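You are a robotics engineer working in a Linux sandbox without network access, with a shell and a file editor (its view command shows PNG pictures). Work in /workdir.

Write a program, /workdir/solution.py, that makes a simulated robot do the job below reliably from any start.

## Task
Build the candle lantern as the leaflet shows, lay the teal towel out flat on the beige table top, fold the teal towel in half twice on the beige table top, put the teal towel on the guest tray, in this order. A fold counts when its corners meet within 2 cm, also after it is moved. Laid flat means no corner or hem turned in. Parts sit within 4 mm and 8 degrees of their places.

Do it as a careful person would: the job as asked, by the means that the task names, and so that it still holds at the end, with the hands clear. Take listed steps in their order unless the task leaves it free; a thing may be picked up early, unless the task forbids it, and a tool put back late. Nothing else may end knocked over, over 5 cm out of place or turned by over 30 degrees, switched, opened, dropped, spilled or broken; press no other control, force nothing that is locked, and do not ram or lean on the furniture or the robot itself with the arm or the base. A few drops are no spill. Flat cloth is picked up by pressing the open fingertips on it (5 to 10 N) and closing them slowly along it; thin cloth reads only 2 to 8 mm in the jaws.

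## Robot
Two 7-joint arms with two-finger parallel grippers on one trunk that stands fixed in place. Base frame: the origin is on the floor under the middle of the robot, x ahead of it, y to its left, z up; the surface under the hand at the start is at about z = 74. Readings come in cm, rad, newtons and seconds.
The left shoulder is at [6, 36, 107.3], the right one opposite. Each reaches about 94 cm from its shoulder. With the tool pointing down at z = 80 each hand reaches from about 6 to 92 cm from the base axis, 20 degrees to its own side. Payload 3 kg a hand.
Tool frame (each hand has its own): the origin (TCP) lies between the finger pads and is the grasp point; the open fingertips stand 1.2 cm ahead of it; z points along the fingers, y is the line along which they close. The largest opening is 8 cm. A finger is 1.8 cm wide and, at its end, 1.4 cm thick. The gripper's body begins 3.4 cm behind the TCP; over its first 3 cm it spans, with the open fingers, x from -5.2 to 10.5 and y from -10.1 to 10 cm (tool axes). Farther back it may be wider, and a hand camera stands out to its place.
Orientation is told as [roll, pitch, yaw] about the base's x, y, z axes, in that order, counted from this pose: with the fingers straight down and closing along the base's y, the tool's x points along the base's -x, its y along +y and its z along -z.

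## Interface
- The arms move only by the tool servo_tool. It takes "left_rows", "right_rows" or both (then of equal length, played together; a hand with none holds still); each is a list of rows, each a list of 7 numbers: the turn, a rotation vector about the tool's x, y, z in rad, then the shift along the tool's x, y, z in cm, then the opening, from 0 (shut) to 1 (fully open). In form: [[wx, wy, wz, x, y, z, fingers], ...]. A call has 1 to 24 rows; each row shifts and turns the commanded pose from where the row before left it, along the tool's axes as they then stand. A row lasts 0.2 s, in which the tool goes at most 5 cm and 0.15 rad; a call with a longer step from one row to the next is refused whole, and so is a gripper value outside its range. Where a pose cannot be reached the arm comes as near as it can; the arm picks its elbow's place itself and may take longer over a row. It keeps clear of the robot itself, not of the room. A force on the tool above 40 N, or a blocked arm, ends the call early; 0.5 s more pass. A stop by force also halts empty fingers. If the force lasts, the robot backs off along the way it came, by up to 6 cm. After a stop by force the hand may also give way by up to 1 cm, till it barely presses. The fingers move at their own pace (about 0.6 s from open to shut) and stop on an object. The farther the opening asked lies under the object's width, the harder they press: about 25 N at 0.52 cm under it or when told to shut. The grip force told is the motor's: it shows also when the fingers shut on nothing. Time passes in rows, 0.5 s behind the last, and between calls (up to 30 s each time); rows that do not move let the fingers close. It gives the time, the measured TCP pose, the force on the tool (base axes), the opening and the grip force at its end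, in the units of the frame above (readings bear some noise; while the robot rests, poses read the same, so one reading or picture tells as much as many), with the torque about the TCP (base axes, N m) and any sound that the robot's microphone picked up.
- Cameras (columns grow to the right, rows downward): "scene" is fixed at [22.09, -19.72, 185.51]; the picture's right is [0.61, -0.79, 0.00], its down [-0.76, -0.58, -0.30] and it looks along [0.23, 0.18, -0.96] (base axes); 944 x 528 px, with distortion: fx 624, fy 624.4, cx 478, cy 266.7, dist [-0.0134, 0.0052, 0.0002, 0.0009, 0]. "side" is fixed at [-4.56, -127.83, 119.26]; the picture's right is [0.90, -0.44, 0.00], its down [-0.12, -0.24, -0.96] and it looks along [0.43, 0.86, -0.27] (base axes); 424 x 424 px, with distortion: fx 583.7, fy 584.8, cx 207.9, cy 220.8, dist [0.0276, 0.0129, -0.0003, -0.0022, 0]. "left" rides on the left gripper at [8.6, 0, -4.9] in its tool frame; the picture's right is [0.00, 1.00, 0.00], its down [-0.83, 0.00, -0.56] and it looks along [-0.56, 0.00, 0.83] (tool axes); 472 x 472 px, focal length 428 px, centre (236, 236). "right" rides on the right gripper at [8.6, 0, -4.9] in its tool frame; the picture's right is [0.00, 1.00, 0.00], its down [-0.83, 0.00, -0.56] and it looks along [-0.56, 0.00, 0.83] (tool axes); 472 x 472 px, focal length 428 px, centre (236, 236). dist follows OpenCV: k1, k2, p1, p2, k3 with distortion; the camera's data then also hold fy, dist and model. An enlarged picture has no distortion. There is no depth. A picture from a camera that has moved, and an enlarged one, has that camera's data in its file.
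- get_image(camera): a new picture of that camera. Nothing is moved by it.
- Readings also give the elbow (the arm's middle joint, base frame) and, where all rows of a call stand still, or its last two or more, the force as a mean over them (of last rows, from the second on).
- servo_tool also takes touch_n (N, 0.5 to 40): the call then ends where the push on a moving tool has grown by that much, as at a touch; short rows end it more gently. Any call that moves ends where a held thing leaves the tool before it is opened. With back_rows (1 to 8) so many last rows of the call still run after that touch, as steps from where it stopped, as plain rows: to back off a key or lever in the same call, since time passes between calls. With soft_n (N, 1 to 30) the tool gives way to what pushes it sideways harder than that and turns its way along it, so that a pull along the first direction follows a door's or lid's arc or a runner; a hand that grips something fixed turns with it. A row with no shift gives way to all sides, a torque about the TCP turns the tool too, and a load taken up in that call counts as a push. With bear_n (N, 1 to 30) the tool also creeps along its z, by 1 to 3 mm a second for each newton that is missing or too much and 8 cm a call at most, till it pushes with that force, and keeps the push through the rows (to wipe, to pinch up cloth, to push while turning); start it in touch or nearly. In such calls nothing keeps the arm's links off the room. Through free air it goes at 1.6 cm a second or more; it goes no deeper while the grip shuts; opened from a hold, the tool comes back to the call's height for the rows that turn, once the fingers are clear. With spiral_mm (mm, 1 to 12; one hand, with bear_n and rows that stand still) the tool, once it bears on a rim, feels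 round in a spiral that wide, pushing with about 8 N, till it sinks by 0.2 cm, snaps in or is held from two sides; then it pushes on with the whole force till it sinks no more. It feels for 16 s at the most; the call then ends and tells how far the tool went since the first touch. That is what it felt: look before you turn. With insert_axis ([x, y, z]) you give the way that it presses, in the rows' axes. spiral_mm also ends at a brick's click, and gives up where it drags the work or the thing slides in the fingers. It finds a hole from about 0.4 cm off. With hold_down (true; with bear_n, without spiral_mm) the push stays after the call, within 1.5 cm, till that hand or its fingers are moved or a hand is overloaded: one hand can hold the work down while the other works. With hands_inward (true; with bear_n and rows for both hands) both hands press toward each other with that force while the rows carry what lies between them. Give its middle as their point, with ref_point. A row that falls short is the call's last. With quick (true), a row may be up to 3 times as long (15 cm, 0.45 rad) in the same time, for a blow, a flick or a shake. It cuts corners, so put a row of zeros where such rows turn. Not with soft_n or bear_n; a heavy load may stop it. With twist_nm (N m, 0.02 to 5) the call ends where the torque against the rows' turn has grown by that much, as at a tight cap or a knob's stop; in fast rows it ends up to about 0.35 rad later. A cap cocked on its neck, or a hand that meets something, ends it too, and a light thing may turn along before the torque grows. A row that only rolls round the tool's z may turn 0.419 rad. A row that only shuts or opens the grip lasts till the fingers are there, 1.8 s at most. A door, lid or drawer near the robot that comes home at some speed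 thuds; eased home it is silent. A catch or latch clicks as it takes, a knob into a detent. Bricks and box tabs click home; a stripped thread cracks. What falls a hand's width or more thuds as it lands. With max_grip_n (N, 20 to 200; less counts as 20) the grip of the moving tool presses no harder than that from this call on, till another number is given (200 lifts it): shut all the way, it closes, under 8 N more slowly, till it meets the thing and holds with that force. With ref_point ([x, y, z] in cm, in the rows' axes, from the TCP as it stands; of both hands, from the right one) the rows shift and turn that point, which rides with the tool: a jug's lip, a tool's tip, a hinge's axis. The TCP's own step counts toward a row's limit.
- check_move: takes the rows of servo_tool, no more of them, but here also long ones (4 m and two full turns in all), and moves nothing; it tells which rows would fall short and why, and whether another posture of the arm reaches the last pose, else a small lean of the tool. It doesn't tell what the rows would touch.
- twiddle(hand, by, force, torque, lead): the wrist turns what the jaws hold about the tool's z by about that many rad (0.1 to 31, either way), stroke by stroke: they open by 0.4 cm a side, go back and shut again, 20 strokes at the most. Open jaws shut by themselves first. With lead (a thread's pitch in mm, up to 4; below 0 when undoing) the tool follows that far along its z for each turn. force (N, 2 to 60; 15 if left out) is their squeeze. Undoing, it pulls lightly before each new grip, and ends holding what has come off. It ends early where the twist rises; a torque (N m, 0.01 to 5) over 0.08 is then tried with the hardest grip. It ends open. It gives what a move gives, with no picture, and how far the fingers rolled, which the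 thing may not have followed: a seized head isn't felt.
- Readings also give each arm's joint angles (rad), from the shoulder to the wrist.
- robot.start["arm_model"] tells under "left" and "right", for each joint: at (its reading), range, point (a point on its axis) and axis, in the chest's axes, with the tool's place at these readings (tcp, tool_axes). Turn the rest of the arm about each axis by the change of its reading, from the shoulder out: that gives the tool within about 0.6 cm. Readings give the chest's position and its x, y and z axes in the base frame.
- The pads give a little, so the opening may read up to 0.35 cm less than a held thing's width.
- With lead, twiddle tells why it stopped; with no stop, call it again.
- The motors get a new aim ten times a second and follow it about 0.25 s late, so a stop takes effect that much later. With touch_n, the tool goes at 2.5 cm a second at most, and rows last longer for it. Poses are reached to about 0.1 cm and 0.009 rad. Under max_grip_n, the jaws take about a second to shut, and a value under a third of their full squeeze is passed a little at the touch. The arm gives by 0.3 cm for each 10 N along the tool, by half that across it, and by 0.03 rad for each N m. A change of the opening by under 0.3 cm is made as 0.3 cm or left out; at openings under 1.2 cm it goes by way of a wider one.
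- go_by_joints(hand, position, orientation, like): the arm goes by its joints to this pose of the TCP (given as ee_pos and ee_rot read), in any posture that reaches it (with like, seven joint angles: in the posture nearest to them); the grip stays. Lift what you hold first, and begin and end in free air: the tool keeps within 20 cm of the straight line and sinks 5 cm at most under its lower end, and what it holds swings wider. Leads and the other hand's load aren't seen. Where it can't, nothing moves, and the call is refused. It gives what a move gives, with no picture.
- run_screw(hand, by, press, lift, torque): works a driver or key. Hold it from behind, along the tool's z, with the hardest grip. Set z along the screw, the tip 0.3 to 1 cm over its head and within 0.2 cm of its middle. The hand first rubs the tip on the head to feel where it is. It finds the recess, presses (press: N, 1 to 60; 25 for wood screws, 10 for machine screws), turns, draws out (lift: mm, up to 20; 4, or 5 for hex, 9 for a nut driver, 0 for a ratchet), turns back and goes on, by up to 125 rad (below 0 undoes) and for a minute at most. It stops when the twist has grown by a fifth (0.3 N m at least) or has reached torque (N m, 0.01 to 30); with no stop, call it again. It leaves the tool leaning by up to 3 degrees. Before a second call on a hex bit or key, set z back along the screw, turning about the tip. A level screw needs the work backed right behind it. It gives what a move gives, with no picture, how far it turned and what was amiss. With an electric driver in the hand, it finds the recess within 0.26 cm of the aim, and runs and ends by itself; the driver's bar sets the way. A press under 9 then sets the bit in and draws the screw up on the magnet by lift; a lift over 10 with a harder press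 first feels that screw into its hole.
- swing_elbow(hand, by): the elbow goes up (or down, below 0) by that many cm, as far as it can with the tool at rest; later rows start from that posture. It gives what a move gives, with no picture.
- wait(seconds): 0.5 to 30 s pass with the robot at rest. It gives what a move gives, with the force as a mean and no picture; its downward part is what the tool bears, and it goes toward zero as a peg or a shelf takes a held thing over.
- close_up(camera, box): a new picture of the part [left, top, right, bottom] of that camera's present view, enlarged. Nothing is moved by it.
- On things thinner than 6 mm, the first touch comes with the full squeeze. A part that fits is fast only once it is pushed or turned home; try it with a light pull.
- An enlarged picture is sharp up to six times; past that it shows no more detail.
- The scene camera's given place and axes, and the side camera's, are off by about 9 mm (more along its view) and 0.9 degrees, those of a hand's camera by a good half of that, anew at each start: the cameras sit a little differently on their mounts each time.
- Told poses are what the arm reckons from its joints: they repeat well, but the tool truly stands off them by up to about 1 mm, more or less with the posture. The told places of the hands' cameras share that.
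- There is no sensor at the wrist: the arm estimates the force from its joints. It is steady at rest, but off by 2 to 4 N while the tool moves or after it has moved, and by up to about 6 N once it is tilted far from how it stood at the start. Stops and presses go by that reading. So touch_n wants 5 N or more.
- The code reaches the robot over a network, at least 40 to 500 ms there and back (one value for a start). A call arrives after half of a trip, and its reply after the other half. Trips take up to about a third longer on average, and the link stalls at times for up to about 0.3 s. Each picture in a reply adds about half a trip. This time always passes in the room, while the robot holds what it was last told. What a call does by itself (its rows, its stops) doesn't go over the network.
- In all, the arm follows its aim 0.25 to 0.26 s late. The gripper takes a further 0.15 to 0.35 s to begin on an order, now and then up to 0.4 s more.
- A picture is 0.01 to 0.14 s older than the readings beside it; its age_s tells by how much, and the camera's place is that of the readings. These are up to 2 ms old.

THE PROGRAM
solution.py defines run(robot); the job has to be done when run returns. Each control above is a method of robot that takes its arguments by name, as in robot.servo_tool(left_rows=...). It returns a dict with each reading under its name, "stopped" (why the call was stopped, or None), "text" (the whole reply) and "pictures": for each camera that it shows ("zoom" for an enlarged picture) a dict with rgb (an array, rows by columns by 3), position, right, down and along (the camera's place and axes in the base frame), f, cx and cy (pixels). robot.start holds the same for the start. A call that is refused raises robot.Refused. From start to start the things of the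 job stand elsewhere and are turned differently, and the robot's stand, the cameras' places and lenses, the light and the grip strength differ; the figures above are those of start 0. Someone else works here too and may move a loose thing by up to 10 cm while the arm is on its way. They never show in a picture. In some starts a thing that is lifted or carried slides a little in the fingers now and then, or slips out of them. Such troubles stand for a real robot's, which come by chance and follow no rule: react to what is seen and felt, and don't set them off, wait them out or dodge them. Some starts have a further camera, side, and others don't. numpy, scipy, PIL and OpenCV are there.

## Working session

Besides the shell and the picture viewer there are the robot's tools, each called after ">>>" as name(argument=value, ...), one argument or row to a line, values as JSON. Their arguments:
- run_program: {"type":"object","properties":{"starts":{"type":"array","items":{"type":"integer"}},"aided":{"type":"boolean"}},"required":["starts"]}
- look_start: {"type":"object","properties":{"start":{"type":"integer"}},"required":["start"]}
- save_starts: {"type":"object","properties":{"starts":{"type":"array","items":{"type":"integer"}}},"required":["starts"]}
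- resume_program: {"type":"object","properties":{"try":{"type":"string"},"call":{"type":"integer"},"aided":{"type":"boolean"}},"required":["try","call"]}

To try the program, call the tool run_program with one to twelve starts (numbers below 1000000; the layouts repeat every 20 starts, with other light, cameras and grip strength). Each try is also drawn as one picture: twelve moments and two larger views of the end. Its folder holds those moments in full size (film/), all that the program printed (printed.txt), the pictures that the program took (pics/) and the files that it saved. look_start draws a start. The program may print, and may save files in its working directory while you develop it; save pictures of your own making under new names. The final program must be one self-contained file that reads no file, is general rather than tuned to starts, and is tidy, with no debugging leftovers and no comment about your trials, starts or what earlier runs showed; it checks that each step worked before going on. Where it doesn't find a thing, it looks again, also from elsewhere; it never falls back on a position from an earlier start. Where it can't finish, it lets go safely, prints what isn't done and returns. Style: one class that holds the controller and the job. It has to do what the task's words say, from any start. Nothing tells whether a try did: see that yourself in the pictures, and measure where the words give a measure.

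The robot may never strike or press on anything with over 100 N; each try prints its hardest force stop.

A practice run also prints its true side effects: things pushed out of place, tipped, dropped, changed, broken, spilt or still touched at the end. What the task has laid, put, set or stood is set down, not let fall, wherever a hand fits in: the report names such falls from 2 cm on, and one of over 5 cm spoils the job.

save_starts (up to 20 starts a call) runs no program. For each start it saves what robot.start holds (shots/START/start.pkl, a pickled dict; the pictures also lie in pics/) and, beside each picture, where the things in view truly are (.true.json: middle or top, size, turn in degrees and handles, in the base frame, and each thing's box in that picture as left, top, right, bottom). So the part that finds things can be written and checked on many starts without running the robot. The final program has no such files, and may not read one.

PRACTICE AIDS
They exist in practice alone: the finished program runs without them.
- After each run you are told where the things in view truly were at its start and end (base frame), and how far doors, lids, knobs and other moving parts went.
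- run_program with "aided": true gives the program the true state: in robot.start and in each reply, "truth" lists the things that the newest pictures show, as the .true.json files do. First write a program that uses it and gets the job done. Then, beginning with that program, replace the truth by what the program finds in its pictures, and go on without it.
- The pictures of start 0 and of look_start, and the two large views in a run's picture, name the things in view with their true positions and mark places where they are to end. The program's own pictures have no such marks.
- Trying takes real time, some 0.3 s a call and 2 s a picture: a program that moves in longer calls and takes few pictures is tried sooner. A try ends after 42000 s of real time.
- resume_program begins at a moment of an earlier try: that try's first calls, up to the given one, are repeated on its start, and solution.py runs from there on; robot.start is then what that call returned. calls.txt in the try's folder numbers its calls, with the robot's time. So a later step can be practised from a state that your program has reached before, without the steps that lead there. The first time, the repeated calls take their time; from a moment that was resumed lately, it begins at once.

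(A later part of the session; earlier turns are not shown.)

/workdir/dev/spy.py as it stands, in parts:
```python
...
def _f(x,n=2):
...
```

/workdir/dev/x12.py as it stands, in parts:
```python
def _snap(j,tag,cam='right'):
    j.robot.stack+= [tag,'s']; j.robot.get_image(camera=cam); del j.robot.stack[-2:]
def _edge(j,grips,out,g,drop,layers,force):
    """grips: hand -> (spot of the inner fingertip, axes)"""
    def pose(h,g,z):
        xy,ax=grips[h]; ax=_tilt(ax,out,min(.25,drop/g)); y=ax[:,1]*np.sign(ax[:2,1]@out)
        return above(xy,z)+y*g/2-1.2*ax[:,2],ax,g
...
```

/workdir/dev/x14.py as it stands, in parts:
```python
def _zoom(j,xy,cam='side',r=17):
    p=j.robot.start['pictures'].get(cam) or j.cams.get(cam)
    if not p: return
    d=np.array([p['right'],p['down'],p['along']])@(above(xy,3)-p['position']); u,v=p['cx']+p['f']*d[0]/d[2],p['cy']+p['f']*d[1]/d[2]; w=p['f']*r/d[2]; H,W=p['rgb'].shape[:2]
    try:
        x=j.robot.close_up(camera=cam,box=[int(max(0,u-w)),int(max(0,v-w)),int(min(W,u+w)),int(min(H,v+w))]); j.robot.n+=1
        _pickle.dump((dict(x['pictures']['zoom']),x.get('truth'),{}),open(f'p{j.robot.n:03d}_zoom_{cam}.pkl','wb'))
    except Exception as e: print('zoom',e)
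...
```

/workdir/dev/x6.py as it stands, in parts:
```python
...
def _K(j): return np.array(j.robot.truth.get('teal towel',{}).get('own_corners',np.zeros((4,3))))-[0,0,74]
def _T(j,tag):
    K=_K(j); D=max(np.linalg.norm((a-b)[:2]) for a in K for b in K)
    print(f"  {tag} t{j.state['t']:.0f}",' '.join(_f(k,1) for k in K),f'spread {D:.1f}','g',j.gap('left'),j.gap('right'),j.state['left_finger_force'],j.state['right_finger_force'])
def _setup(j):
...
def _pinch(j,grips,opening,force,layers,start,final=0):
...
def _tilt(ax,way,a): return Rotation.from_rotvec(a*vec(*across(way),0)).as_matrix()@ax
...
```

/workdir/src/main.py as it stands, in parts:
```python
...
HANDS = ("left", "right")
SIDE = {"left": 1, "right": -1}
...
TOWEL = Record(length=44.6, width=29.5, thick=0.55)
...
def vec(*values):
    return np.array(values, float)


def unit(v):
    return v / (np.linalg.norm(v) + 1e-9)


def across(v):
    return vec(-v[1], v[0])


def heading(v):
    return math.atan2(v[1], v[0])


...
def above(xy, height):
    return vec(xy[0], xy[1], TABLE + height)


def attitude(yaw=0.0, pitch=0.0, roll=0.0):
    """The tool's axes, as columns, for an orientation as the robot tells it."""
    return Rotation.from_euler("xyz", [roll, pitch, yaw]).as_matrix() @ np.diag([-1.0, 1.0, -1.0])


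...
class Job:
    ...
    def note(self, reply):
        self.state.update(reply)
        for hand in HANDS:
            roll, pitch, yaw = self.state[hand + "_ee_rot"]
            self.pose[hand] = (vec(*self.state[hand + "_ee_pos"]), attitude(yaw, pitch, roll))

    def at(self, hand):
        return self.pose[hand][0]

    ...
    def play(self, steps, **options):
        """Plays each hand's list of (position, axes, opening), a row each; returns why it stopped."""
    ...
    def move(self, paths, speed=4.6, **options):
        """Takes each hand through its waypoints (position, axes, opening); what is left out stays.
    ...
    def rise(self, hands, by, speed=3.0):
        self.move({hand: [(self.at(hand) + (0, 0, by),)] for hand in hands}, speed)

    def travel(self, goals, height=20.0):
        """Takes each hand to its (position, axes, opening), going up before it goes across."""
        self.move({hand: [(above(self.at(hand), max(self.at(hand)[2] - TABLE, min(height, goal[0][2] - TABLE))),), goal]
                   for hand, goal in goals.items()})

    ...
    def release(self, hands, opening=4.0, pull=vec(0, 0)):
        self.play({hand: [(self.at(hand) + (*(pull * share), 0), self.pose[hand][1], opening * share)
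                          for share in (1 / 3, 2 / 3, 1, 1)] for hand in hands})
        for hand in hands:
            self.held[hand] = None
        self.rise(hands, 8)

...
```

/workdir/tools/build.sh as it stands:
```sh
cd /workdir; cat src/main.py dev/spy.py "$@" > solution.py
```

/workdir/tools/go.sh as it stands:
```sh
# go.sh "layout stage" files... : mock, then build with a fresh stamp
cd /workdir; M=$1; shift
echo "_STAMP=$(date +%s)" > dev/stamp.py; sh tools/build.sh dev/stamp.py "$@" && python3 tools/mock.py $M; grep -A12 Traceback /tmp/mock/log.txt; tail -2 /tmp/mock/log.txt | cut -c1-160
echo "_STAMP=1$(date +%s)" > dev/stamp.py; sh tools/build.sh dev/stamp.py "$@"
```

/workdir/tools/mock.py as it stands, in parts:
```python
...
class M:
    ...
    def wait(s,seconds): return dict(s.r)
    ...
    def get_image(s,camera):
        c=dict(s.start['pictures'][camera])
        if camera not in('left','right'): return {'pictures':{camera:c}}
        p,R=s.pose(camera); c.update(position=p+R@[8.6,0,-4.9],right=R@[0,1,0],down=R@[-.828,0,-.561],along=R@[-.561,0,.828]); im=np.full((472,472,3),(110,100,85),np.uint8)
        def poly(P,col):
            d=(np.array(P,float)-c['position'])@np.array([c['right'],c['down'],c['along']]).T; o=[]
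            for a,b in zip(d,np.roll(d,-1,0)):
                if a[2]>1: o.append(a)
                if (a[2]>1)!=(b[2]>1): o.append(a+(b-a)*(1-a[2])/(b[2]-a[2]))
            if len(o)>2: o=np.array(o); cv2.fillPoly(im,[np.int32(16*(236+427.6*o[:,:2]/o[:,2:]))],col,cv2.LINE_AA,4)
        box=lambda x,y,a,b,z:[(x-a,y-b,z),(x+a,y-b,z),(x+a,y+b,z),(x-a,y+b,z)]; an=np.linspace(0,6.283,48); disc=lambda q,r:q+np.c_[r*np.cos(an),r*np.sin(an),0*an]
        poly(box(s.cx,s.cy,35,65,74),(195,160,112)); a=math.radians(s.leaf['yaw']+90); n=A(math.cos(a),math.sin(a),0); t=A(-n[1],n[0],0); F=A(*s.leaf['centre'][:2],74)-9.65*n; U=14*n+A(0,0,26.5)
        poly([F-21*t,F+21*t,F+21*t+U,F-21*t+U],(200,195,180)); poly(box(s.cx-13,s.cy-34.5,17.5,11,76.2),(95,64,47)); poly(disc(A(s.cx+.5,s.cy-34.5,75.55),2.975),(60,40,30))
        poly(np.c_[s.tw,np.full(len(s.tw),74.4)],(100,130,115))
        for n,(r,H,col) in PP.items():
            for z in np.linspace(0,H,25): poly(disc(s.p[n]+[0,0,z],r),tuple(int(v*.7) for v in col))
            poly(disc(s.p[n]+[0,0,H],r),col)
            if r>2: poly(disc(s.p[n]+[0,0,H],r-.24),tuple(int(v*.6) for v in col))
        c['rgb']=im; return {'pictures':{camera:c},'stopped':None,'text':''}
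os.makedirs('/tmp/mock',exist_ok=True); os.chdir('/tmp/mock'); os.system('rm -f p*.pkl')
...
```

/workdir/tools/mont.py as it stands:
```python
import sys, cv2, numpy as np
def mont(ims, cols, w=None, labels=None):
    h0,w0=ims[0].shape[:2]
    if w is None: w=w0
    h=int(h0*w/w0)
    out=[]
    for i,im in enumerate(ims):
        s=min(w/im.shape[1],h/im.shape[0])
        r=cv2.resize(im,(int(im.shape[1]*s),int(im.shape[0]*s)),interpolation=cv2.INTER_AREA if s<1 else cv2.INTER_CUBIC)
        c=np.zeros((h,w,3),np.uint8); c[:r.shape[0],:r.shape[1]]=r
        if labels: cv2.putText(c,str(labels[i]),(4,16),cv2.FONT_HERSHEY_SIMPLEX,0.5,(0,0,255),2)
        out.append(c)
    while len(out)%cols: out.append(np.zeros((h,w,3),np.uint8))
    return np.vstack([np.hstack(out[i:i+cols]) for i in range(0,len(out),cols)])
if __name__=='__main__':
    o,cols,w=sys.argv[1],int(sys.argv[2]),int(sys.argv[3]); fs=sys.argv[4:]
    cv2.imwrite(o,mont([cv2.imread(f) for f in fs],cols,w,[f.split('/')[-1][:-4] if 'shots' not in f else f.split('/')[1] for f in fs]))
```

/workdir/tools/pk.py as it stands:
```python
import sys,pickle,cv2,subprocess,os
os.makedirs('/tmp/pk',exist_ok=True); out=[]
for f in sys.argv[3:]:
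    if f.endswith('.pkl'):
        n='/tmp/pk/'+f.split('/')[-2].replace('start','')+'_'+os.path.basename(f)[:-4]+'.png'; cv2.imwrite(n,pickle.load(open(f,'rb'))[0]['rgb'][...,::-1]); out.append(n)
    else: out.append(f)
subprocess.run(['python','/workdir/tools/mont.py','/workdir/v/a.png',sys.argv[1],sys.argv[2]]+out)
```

View /workdir/v/a.png

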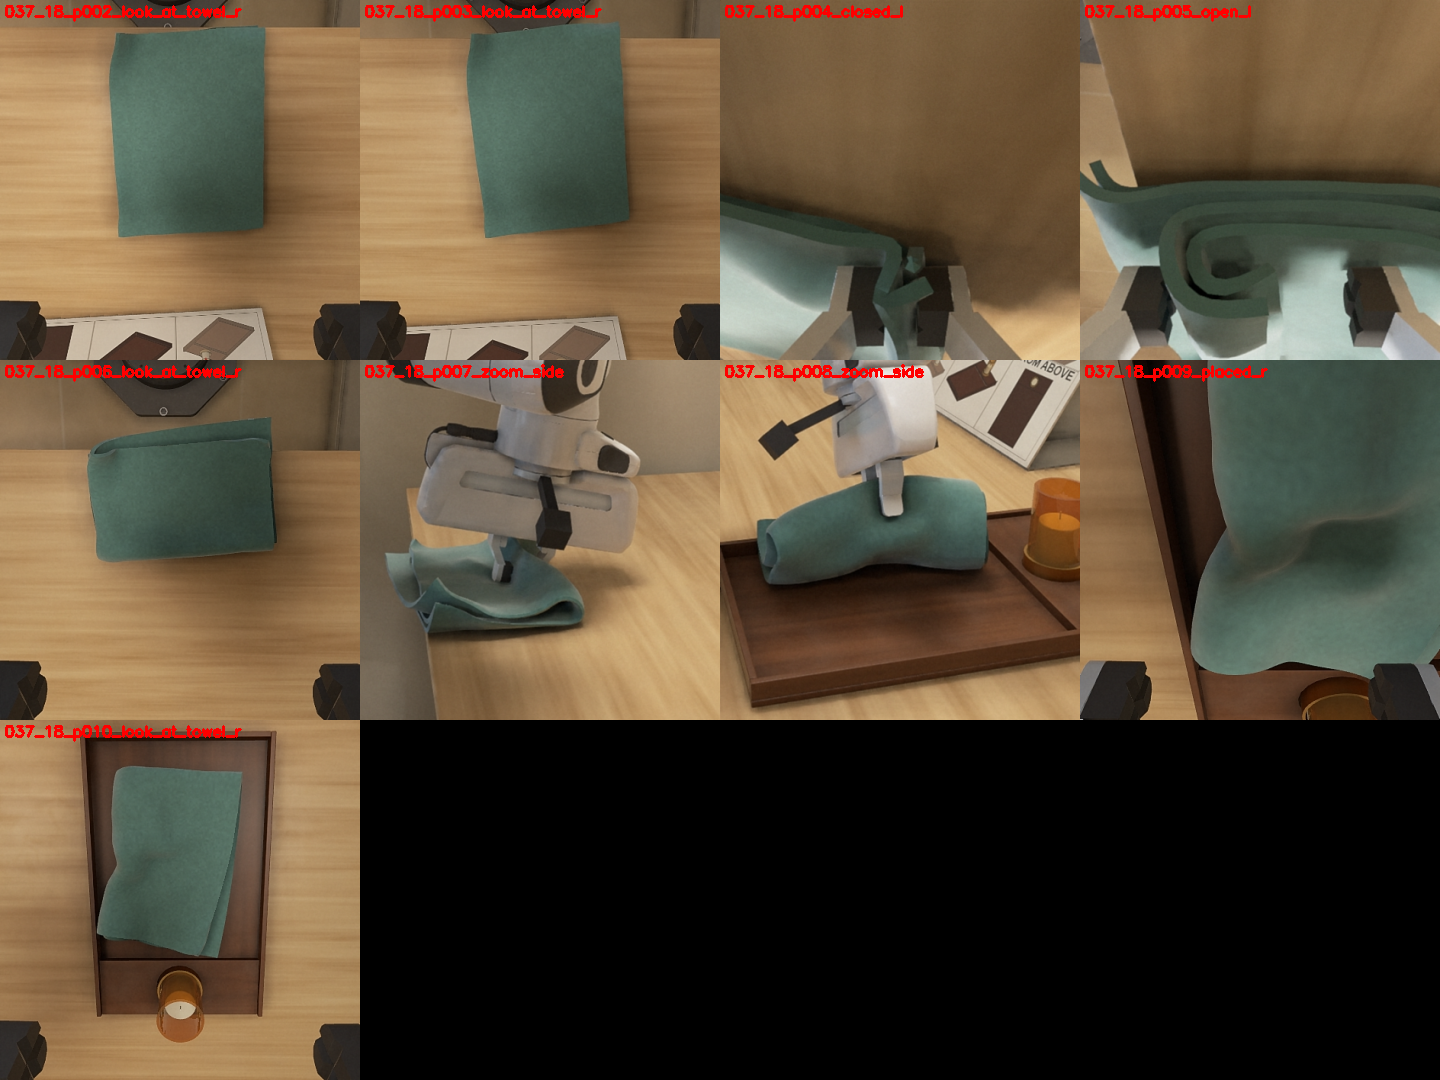

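```bash
cd /workdir
cat > dev/x16.py <<'E'
def _over(j,grips,hem,out,L,m,layers,V,tag):
    """hem: hand -> spot on the lower layer's hem; L: length from there to the held hem"""
    _edge(j,grips,out,m+.8,.3*layers,layers,10)
    R=L/2-m; z0=.55*layers+.3; mid={h:(hem[h]+grips[h][0]+m*out)/2-1.2*grips[h][1][:2,2] for h in HANDS}
    way={h:unit(grips[h][0]+m*out-hem[h]) for h in HANDS}
    def P(pts): return {h:[(above(mid[h]+s*way[h],z),grips[h][1]) for s,z in pts] for h in HANDS}
    arc=[((R+V.grow*a/3.14)*math.cos(a),z0+1.0+(R+V.up)*math.sin(a)) for a in np.linspace(.3,2.85,8)]
    j.move(P(arc[:5]),3.5); _T(j,'mid'); print('   q',j.state['left_joint angles'],j.state['right_joint angles'],j.state['left_elbow'])
    j.move(P(arc[5:]+[(-R-V.grow,z0+1.5+.55*layers)]),2.5); _T(j,'low'); print('   TCP',_f(j.at('left'),1),_f(j.at('right'),1))
    j.play({h:[(j.at(h)+(*(out*(g-.5*layers)/2),0),j.pose[h][1],g) for g in np.linspace(1.6,5.5,7)] for h in HANDS}); _T(j,'open')
    for h in HANDS: j.held[h]=None
    j.move({h:[(j.at(h)+(*(-s*out),z),) for s,z in((3,.5),(6,3),(6,10))] for h in HANDS},2); _T(j,tag)
def _one(j,V):
    K=_K(j)[:,:2]; side=unit(K[0]+K[3]-K[1]-K[2]); out=-across(side); grips,hem={},{}
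    for h,a,b,s,pitch in(('left',3,0,-1,V.lean),('right',2,1,1,V.lean-.35)):
        grips[h]=(K[a]+s*3*side+(.25-V.m1)*out,attitude(heading(side),pitch)); hem[h]=K[b]+(s*3-V.skew)*side-.25*out
    _over(j,grips,hem,out,45.0,V.m1,1,Record(grow=V.grow1,up=V.up1),'half')
def _two(j,V):
    K=_K(j)[:,:2]; out=unit(K[0]-K[1]); axis=across(out); grips,hem={},{}
    for h,back in(('left',2.5),('right',19.5)):
        grips[h]=(K[0]-back*axis+(.25-V.m2)*out,attitude(heading(axis)-math.pi/2-SIDE[h]*math.pi/2,-.25)); hem[h]=K[1]-back*axis-.25*out
    j.rise(HANDS,8); j.move({h:[(above(grips[h][0]+SIDE[h]*6*axis,20),grips[h][1])] for h in HANDS})
    _over(j,grips,hem,out,30.0,V.m2,2,Record(grow=V.grow2,up=V.up2),'packet')
def _job(j):
    _setup(j); j.cams=_SIDECAM; _snap(j,'flat'); _T(j,'flat')
    V=Record(lean=.4,m1=4.0,skew=1.3,grow1=.3,up1=-.5,m2=4.6,grow2=0,up2=-.2)
    _one(j,V); _zoom(j,(53,8),r=20); _two(j,V); _snap(j,'packet','left'); _snap(j,'packet')
E
python3 - <<'E'
s=open('/workdir/tools/mock.py').read()
if 'TRUTH' not in s:
    s=s.replace("c['rgb']=im; return {'pictures':{camera:c},","c['rgb']=im; return {**({'truth':[{'name':'teal towel','own_corners':[[67.6,22.5,74.3],[38.3,22.3,74.3],[38.6,-22.3,74.3],[68.1,-22,74.3]]}]} if os.environ.get('TRUTH') else {}),'pictures':{camera:c},")
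    open('/workdir/tools/mock.py','w').write(s)
E
TRUTH=1 sh tools/go.sh "18 2" dev/x6.py dev/x12.py dev/x14.py dev/x15.py dev/x16.py; grep TCP /tmp/mock/log.txt | cut -c1-150
```

```text
  packet t39 [67.6 22.5 0.3] [38.3 22.3 0.3] [38.6 -22.3 0.3] [68.1 -22.0 0.3] spread 53.4 g 5.5 5.5 0.1 0.0
END 38.8 real 0
   TCP ['[65.5 -18.9 75.0]', '[41.6 -19.2 75.1]']
   TCP [63.9 19.0 76.9] [40.2 18.8 76.9]
   TCP ['[64.2 20.3 75.4]', '[64.3 2.7 75.4]']
   TCP [42.6 20.1 78.0] [42.7 2.5 78.0]
```

>>> resume_program(
  try="runs/006_start18",
  call=138,
  aided=true,
)

```text
start 18: the program ran to its end; ended at 254 s after 6 calls; force stops 0; side effects: none; picture: runs/038_start18/film.png
truly, at the start (base frame, cm): brass candle cup middle [45.7, 14.0, 75.1], turned 26.0 degrees; votive candle middle [77.5, 14.0, 76.7], turned 110.0 degrees; amber glass chimney middle [68.1, 30.9, 78.2], turned -30.0 degrees; teal towel middle [64.9, -14.2, 76.1], its own corners [[61.0, -8.5, 74.3], [74.8, -5.3, 75.4], [67.1, -28.9, 74.3], [53.9, -10.4, 75.0]], 28% lying open; beige table top top [73.4, -14.0, 74.0], turned -90.0 degrees; guest tray top [56.9, -48.5, 74.6], turned -90.0 degrees; guest tray middle [60.4, -48.5, 75.1], turned -90.0 degrees; leaflet middle [93.0, -2.0, 87.3], turned -86.0 degrees
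truly, at the end (base frame, cm): brass candle cup middle [74.0, -48.4, 75.7], turned 26.0 degrees; votive candle middle [74.0, -48.3, 77.7], turned 110.0 degrees; amber glass chimney middle [74.0, -48.3, 79.2], turned -30.0 degrees; teal towel middle [53.3, 0.1, 74.3], its own corners [[67.6, 22.5, 74.3], [38.3, 22.3, 74.3], [38.6, -22.3, 74.6], [68.1, -22.0, 74.5]], 100% lying open; beige table top top [73.4, -14.0, 74.0], turned -90.0 degrees; guest tray top [56.9, -48.5, 74.6], turned -90.0 degrees; leaflet middle [93.0, -2.0, 87.3], turned -86.0 degrees; guest tray middle [60.4, -48.5, 75.1], turned -90.0 degrees
```

```bash
cd /workdir; d=$(ls -d runs/*|tail -1); cut -c1-200 $d/log.txt; python3 tools/pk.py 4 360 $(ls $d/p0*.pkl | tail -n +2)
```

```text
  flat t246 [67.6 22.5 0.3] [38.3 22.3 0.3] [38.6 -22.3 0.6] [68.1 -22.0 0.5] spread 53.4 g 7.99 7.97 0.0 0.0
   SHORT left [] [65.6 -20.7 88.0] [62.8 -11.7 91.8] [0.6, 1.206, 0.169, 0.51, 0.012, 1.723, 0.703]
   SHORT right [] [41.6 -21.0 88.0] [42.3 -18.5 92.2] [0.482, -0.141, -0.056, 2.66, 0.126, 0.691, 0.321]
   SHORT left [] [65.6 -20.7 77.2] [62.8 -11.8 91.5] [0.606, 1.227, 0.168, 0.476, 0.014, 1.733, 0.703]
   SHORT right [] [41.6 -21.0 77.2] [42.2 -18.7 90.9] [0.482, -0.115, -0.058, 2.674, 0.141, 0.644, 0.304]
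   inner tip z {lef:15.43 rig:13.98}
Traceback (most recent call last):
  File "solution.py", line 1080, in run
    try: _job(j)
         ~~~~^^^
  File "solution.py", line 1321, in _job
    _one(j,V); _zoom(j,(53,8),r=20); _two(j,V); _snap(j,'packet','left'); _snap(j,'packet')
    ~~~~^^^^^
  File "solution.py", line 1311, in _one
    _over(j,grips,hem,out,45.0,V.m1,1,Record(grow=V.grow1,up=V.up1),'half')
    ~~~~~^^^^^^^^^^^^^^^^^^^^^^^^^^^^^^^^^^^^^^^^^^^^^^^^^^^^^^^^^^^^^^^^^^
  File "solution.py", line 1297, in _over
    _edge(j,grips,out,m+.8,.3*layers,layers,10)
    ~~~~~^^^^^^^^^^^^^^^^^^^^^^^^^^^^^^^^^^^^^^
  File "solution.py", line 1158, in _edge
    r=j.play({h:[pose(h,v,z[h]) for v in gs]+[(*pose(h,gs[-1]-.4,z[h])[:2],0)]*3 for h in grips},bear_n=force+float(np.clip(rest-.5,-1.5,2.5)))
  File "solution.py", line 143, in play
    reply = self.robot.servo_tool(**rows, **options)
  File "solution.py", line 1017, in call
    s.calls+=1; x=getattr(s.r,name)(**k); s.take(x)
                  ~~~~~~~~~~~~~~~~~^^^^^
Refused: row 1 steps farther than a row can; nothing moved
END 254.2 real 22Traceback (most recent call last):
  File "/workdir/tools/mont.py", line 17, in <module>
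    cv2.imwrite(o,mont([cv2.imread(f) for f in fs],cols,w,[f.split('/')[-1][:-4] if 'shots' not in f else f.split('/')[1] for f in fs]))
                  ~~~~^^^^^^^^^^^^^^^^^^^^^^^^^^^^^^^^^^^^^^^^^^^^^^^^^^^^^^^^^^^^^^^^^^^^^^^^^^^^^^^^^^^^^^^^^^^^^^^^^^^^^^^^^^^^^^^^^
  File "/workdir/tools/mont.py", line 3, in mont
    h0,w0=ims[0].shape[:2]
          ~~~^^^
IndexError: list index out of range
```

View /workdir/v/a.png

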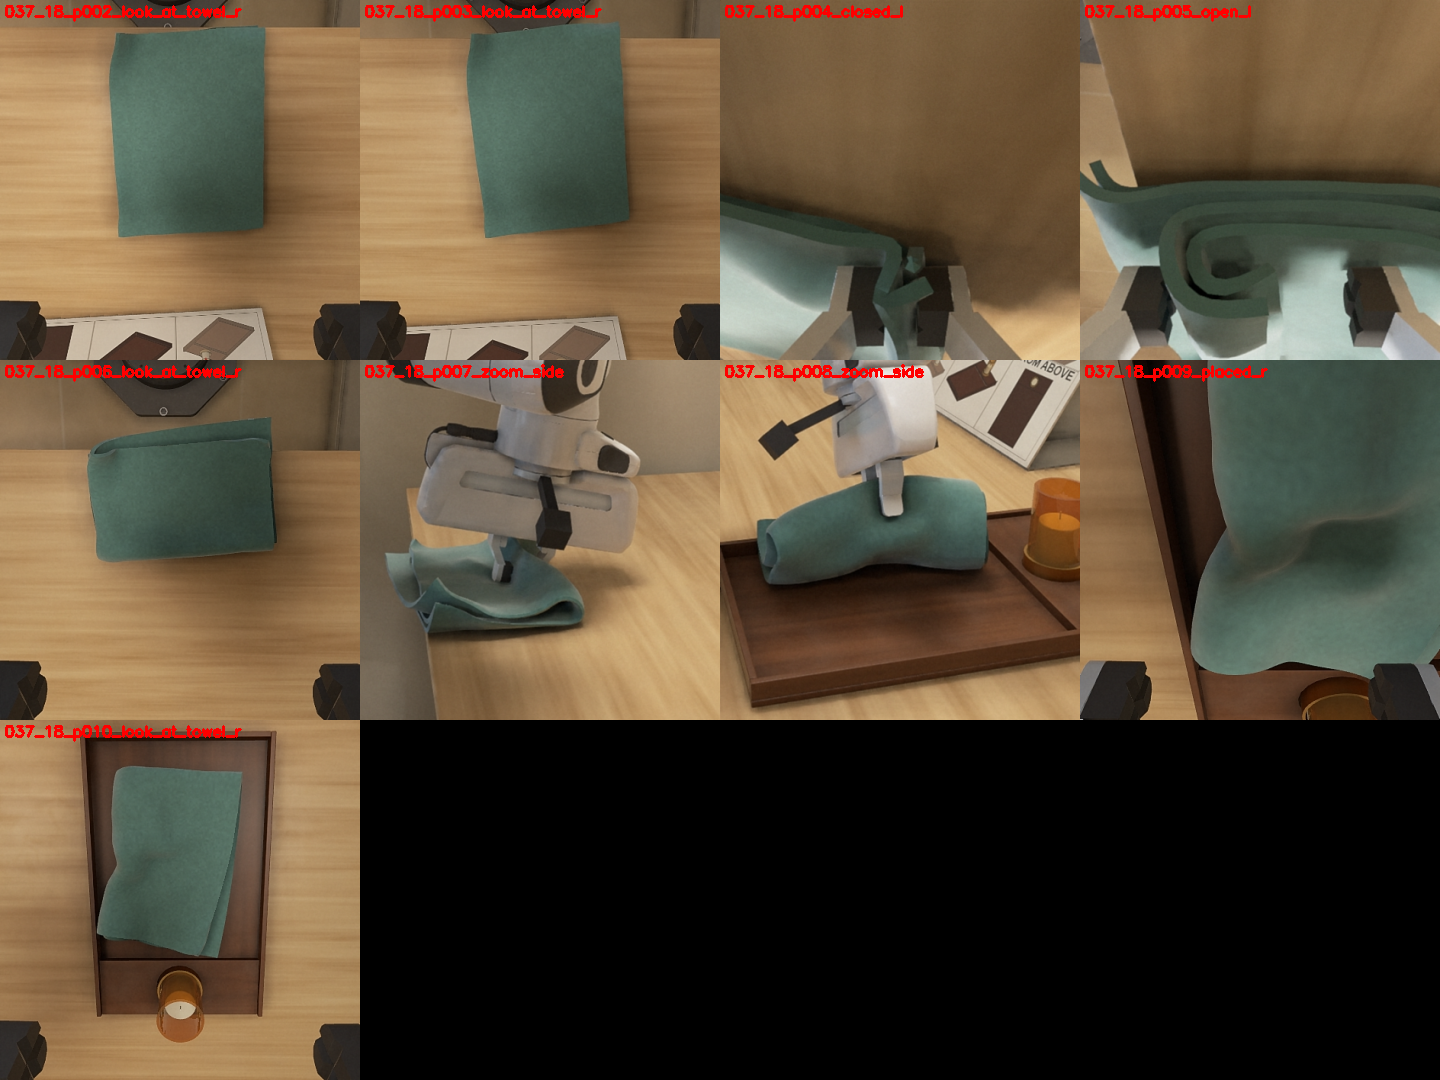

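```bash
cd /workdir
cat > dev/x17.py <<'E'
def _one(j,V):
    K=_K(j)[:,:2]; outward=unit(K[0]+K[3]-K[1]-K[2]); grips,ends={},{}; x,reach=56,TOWEL.width/2-3.2
    for h,pitch in(('left',.25),('right',-.1)):
        grips[h]=K.mean(0)+SIDE[h]*reach*outward+.3*across(outward),attitude(heading(outward)+V.psi,pitch)
        ends[h]=vec(x+SIDE[h]*reach,-5),attitude(V.psi*V.keep,pitch)
    j.travel({h:(above(xy,18)+(0,6*SIDE[h],0),ax,6) for h,(xy,ax) in grips.items()})
    _pinch(j,grips,6,10,1,3.2)
    P=lambda pts:{h:[(above(xy+(0,b),z),_tilt(ax,vec(0,SIDE[h]),r*V.roll[h])) for b,z,r in pts] for h,(xy,ax) in ends.items()}
    j.move(P([(5,12,0),(7,25,.6),(26,24,1)]),3); j.note(j.robot.wait(seconds=1.5)); _T(j,'hang')
    print('   z',_f(j.pose['left'][1][:,2]),_f(j.pose['right'][1][:,2]),j.state['left_joint angles'],j.state['right_joint angles'],j.state['left_elbow'])
    j.move(P([(23,22.5,1),(15,19.7,1),(10,13.3,1),(5,7.5,.9),(2,4.6,.45),(0,3,.25)]),4.8); _T(j,'laid')
    j.release(HANDS); _T(j,'half')
def _two(j,V):
    K=_K(j)[:,:2]; out=unit(K[3]-K[2]); axis=across(out); grips,hem={},{}
    for h,back in(('left',2.0),('right',18.5)):
        grips[h]=(K[3]-back*axis+(.25-V.m2)*out,attitude(heading(axis)-math.pi/2-SIDE[h]*math.pi/2,-.25)); hem[h]=K[2]-back*axis-.25*out
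    j.rise(HANDS,8); j.move({h:[(above(grips[h][0]+SIDE[h]*6*axis,20),grips[h][1])] for h in HANDS})
    _over(j,grips,hem,out,30.0,V.m2,2,Record(grow=V.grow2,up=V.up2),'packet')
def _job(j):
    _setup(j); j.cams=_SIDECAM; _snap(j,'flat'); _T(j,'flat')
    V=Record(psi=-.35,keep=1,roll={'left':.85,'right':.7},m2=4.6,grow2=0,up2=-.2)
    _one(j,V); _two(j,V); _snap(j,'packet','left'); _zoom(j,(48,5))
E
TRUTH=1 sh tools/go.sh "18 2" dev/x6.py dev/x12.py dev/x14.py dev/x15.py dev/x16.py dev/x17.py; grep -E "TCP|   z" /tmp/mock/log.txt | cut -c1-150
```

```text
zoom 'M' object has no attribute 'close_up'
END 39.9 real 0
   z [-0.23 -0.67 -0.70] [0.09 0.61 -0.78] [0.319, 0.113, 0.084, 2.187, -0.012, 0.841, 0.41] [0.089, -0.045, 0.024, 2.292, 0.0, 0.894, 0.112] [16.9, 3
   TCP ['[64.7 -23.7 75.4]', '[64.9 -40.8 75.4]']
   TCP [43.0 -24.0 78.0] [43.1 -41.0 78.0]
```

```bash
cd /workdir; ls; ls runs | tail -3; cat dev/x17.py; wc -l src/main.py dev/*.py
```

```text
dev
off
pics
runs
shots
solution.py
src
start0
tools
v
036_start18
037_start18
038_start18
def _one(j,V):
    K=_K(j)[:,:2]; outward=unit(K[0]+K[3]-K[1]-K[2]); grips,ends={},{}; x,reach=56,TOWEL.width/2-3.2
    for h,pitch in(('left',.25),('right',-.1)):
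        grips[h]=K.mean(0)+SIDE[h]*reach*outward+.3*across(outward),attitude(heading(outward)+V.psi,pitch)
        ends[h]=vec(x+SIDE[h]*reach,-5),attitude(V.psi*V.keep,pitch)
    j.travel({h:(above(xy,18)+(0,6*SIDE[h],0),ax,6) for h,(xy,ax) in grips.items()})
    _pinch(j,grips,6,10,1,3.2)
    P=lambda pts:{h:[(above(xy+(0,b),z),_tilt(ax,vec(0,SIDE[h]),r*V.roll[h])) for b,z,r in pts] for h,(xy,ax) in ends.items()}
    j.move(P([(5,12,0),(7,25,.6),(26,24,1)]),3); j.note(j.robot.wait(seconds=1.5)); _T(j,'hang')
    print('   z',_f(j.pose['left'][1][:,2]),_f(j.pose['right'][1][:,2]),j.state['left_joint angles'],j.state['right_joint angles'],j.state['left_elbow'])
    j.move(P([(23,22.5,1),(15,19.7,1),(10,13.3,1),(5,7.5,.9),(2,4.6,.45),(0,3,.25)]),4.8); _T(j,'laid')
    j.release(HANDS); _T(j,'half')
def _two(j,V):
    K=_K(j)[:,:2]; out=unit(K[3]-K[2]); axis=across(out); grips,hem={},{}
    for h,back in(('left',2.0),('right',18.5)):
        grips[h]=(K[3]-back*axis+(.25-V.m2)*out,attitude(heading(axis)-math.pi/2-SIDE[h]*math.pi/2,-.25)); hem[h]=K[2]-back*axis-.25*out
    j.rise(HANDS,8); j.move({h:[(above(grips[h][0]+SIDE[h]*6*axis,20),grips[h][1])] for h in HANDS})
    _over(j,grips,hem,out,30.0,V.m2,2,Record(grow=V.grow2,up=V.up2),'packet')
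def _job(j):
    _setup(j); j.cams=_SIDECAM; _snap(j,'flat'); _T(j,'flat')
    V=Record(psi=-.35,keep=1,roll={'left':.85,'right':.7},m2=4.6,grow2=0,up2=-.2)
    _one(j,V); _two(j,V); _snap(j,'packet','left'); _zoom(j,(48,5))
   993 src/main.py
    66 dev/base.py
   199 dev/cloth.py
    15 dev/e1.py
    65 dev/e10.py
    65 dev/e11.py
    68 dev/e12.py
    17 dev/e2.py
    33 dev/e3.py
    19 dev/e4.py
    33 dev/e5.py
    16 dev/e6.py
    58 dev/e7.py
    63 dev/e8.py
    53 dev/e9.py
     8 dev/fk.py
   103 dev/lant.py
     6 dev/runner.py
    89 dev/spy.py
     1 dev/stamp.py
     2 dev/x1.py
    29 dev/x10.py
    24 dev/x11.py
    55 dev/x12.py
    29 dev/x13.py
    45 dev/x14.py
    48 dev/x15.py
    27 dev/x16.py
    22 dev/x17.py
    11 dev/x2.py
    44 dev/x3.py
    21 dev/x4.py
    31 dev/x5.py
    63 dev/x6.py
    20 dev/x7.py
    24 dev/x8.py
    38 dev/x9.py
  2503 total
```

>>> resume_program(
  try="runs/006_start18",
  call=138,
  aided=true,
)

```text
start 18: the program ran to its end; ended at 305 s after 23 calls; force stops 0; side effects: none; picture: runs/039_start18/film.png
truly, at the start (base frame, cm): brass candle cup middle [45.7, 14.0, 75.1], turned 26.0 degrees; votive candle middle [77.5, 14.0, 76.7], turned 110.0 degrees; amber glass chimney middle [68.1, 30.9, 78.2], turned -30.0 degrees; teal towel middle [64.9, -14.2, 76.1], its own corners [[61.0, -8.5, 74.3], [74.8, -5.3, 75.4], [67.1, -28.9, 74.3], [53.9, -10.4, 75.0]], 28% lying open; beige table top top [73.4, -14.0, 74.0], turned -90.0 degrees; guest tray top [56.9, -48.5, 74.6], turned -90.0 degrees; guest tray middle [60.4, -48.5, 75.1], turned -90.0 degrees; leaflet middle [93.0, -2.0, 87.3], turned -86.0 degrees
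truly, at the end (base frame, cm): brass candle cup middle [74.0, -48.4, 75.7], turned 26.0 degrees; votive candle middle [74.0, -48.3, 77.7], turned 110.0 degrees; amber glass chimney middle [74.0, -48.3, 79.2], turned -30.0 degrees; teal towel middle [49.6, 4.4, 75.2], its own corners [[43.5, 16.5, 75.4], [42.4, 15.2, 74.5], [43.8, 14.9, 74.3], [45.7, 14.8, 76.7]], 29% lying open; beige table top top [73.4, -14.0, 74.0], turned -90.0 degrees; guest tray top [56.9, -48.5, 74.6], turned -90.0 degrees
```

```bash
cd /workdir; d=$(ls -d runs/*|tail -1); echo $d; cut -c1-220 $d/log.txt; python3 tools/pk.py 4 360 $(ls $d/p0*.pkl|tail -n +2)
```

```text
runs/039_start18
  flat t246 [67.6 22.5 0.3] [38.3 22.3 0.3] [38.6 -22.3 0.6] [68.1 -22.0 0.5] spread 53.4 g 7.99 7.97 0.0 0.0
  closed t262 [67.7 19.6 0.3] [38.0 19.9 0.2] [39.6 -19.7 0.6] [68.8 -19.2 0.5] spread 49.8 g 0.43 0.6 25.7 6.8
  hang t270 [70.7 22.1 2.9] [41.8 24.5 3.1] [42.8 19.5 2.7] [71.5 18.0 3.6] spread 30.4 g 0.41 0.43 25.7 25.8
   z [-0.23 -0.68 -0.70] [0.09 0.61 -0.78] [0.236, 0.504, -0.243, 1.679, 0.878, 1.4, -0.805] [0.649, 0.375, 0.374, 2.023, 0.759, 0.22, 0.641] [28.09, 32.7, 131.11]
  laid t273 [71.0 14.6 0.7] [41.4 15.0 0.5] [42.8 14.8 0.3] [72.6 12.8 0.3] spread 31.3 g 0.41 0.43 25.6 25.8
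  half t282 [71.0 14.6 0.7] [41.4 15.0 0.5] [42.8 14.8 0.3] [72.6 12.8 0.3] spread 31.3 g 4.01 4.03 0.0 0.0
   inner tip z {lef:1.14 rig:1.10}
  closed t295 [69.1 14.5 2.5] [41.8 15.1 0.5] [43.3 14.9 0.3] [69.3 12.4 0.6] spread 27.6 g 0.65 0.72 18.5 22.7
   TCP ['[69.2 11.2 75.8]', '[68.0 -5.5 75.9]']
  mid t298 [55.1 15.7 12.3] [41.8 15.1 0.5] [43.3 14.9 0.3] [55.7 13.5 10.8] spread 14.0 g 0.48 0.67 25.6 21.3
   q [0.572, 0.33, -0.143, 2.26, 0.567, 0.531, -1.691] [0.757, 0.384, -0.192, 2.197, 0.606, 0.496, -1.447] [21.72, 27.28, 134.5]
  low t300 [46.8 16.2 4.4] [42.4 15.2 0.8] [43.8 14.9 0.3] [47.5 14.0 2.9] spread 5.2 g 0.48 0.67 26.3 20.7
   TCP [47.2 12.8 78.0] [46.1 -4.3 78.1]
  open t302 [47.0 15.8 5.4] [42.4 15.2 0.5] [43.8 14.9 0.3] [48.3 14.0 4.8] spread 6.0 g 5.52 5.52 0.0 0.1
  packet t304 [43.5 16.5 1.4] [42.4 15.2 0.5] [43.8 14.9 0.3] [45.7 14.8 2.7] spread 3.3 g 5.52 5.52 0.2 0.0
END 304.2 real 310
```

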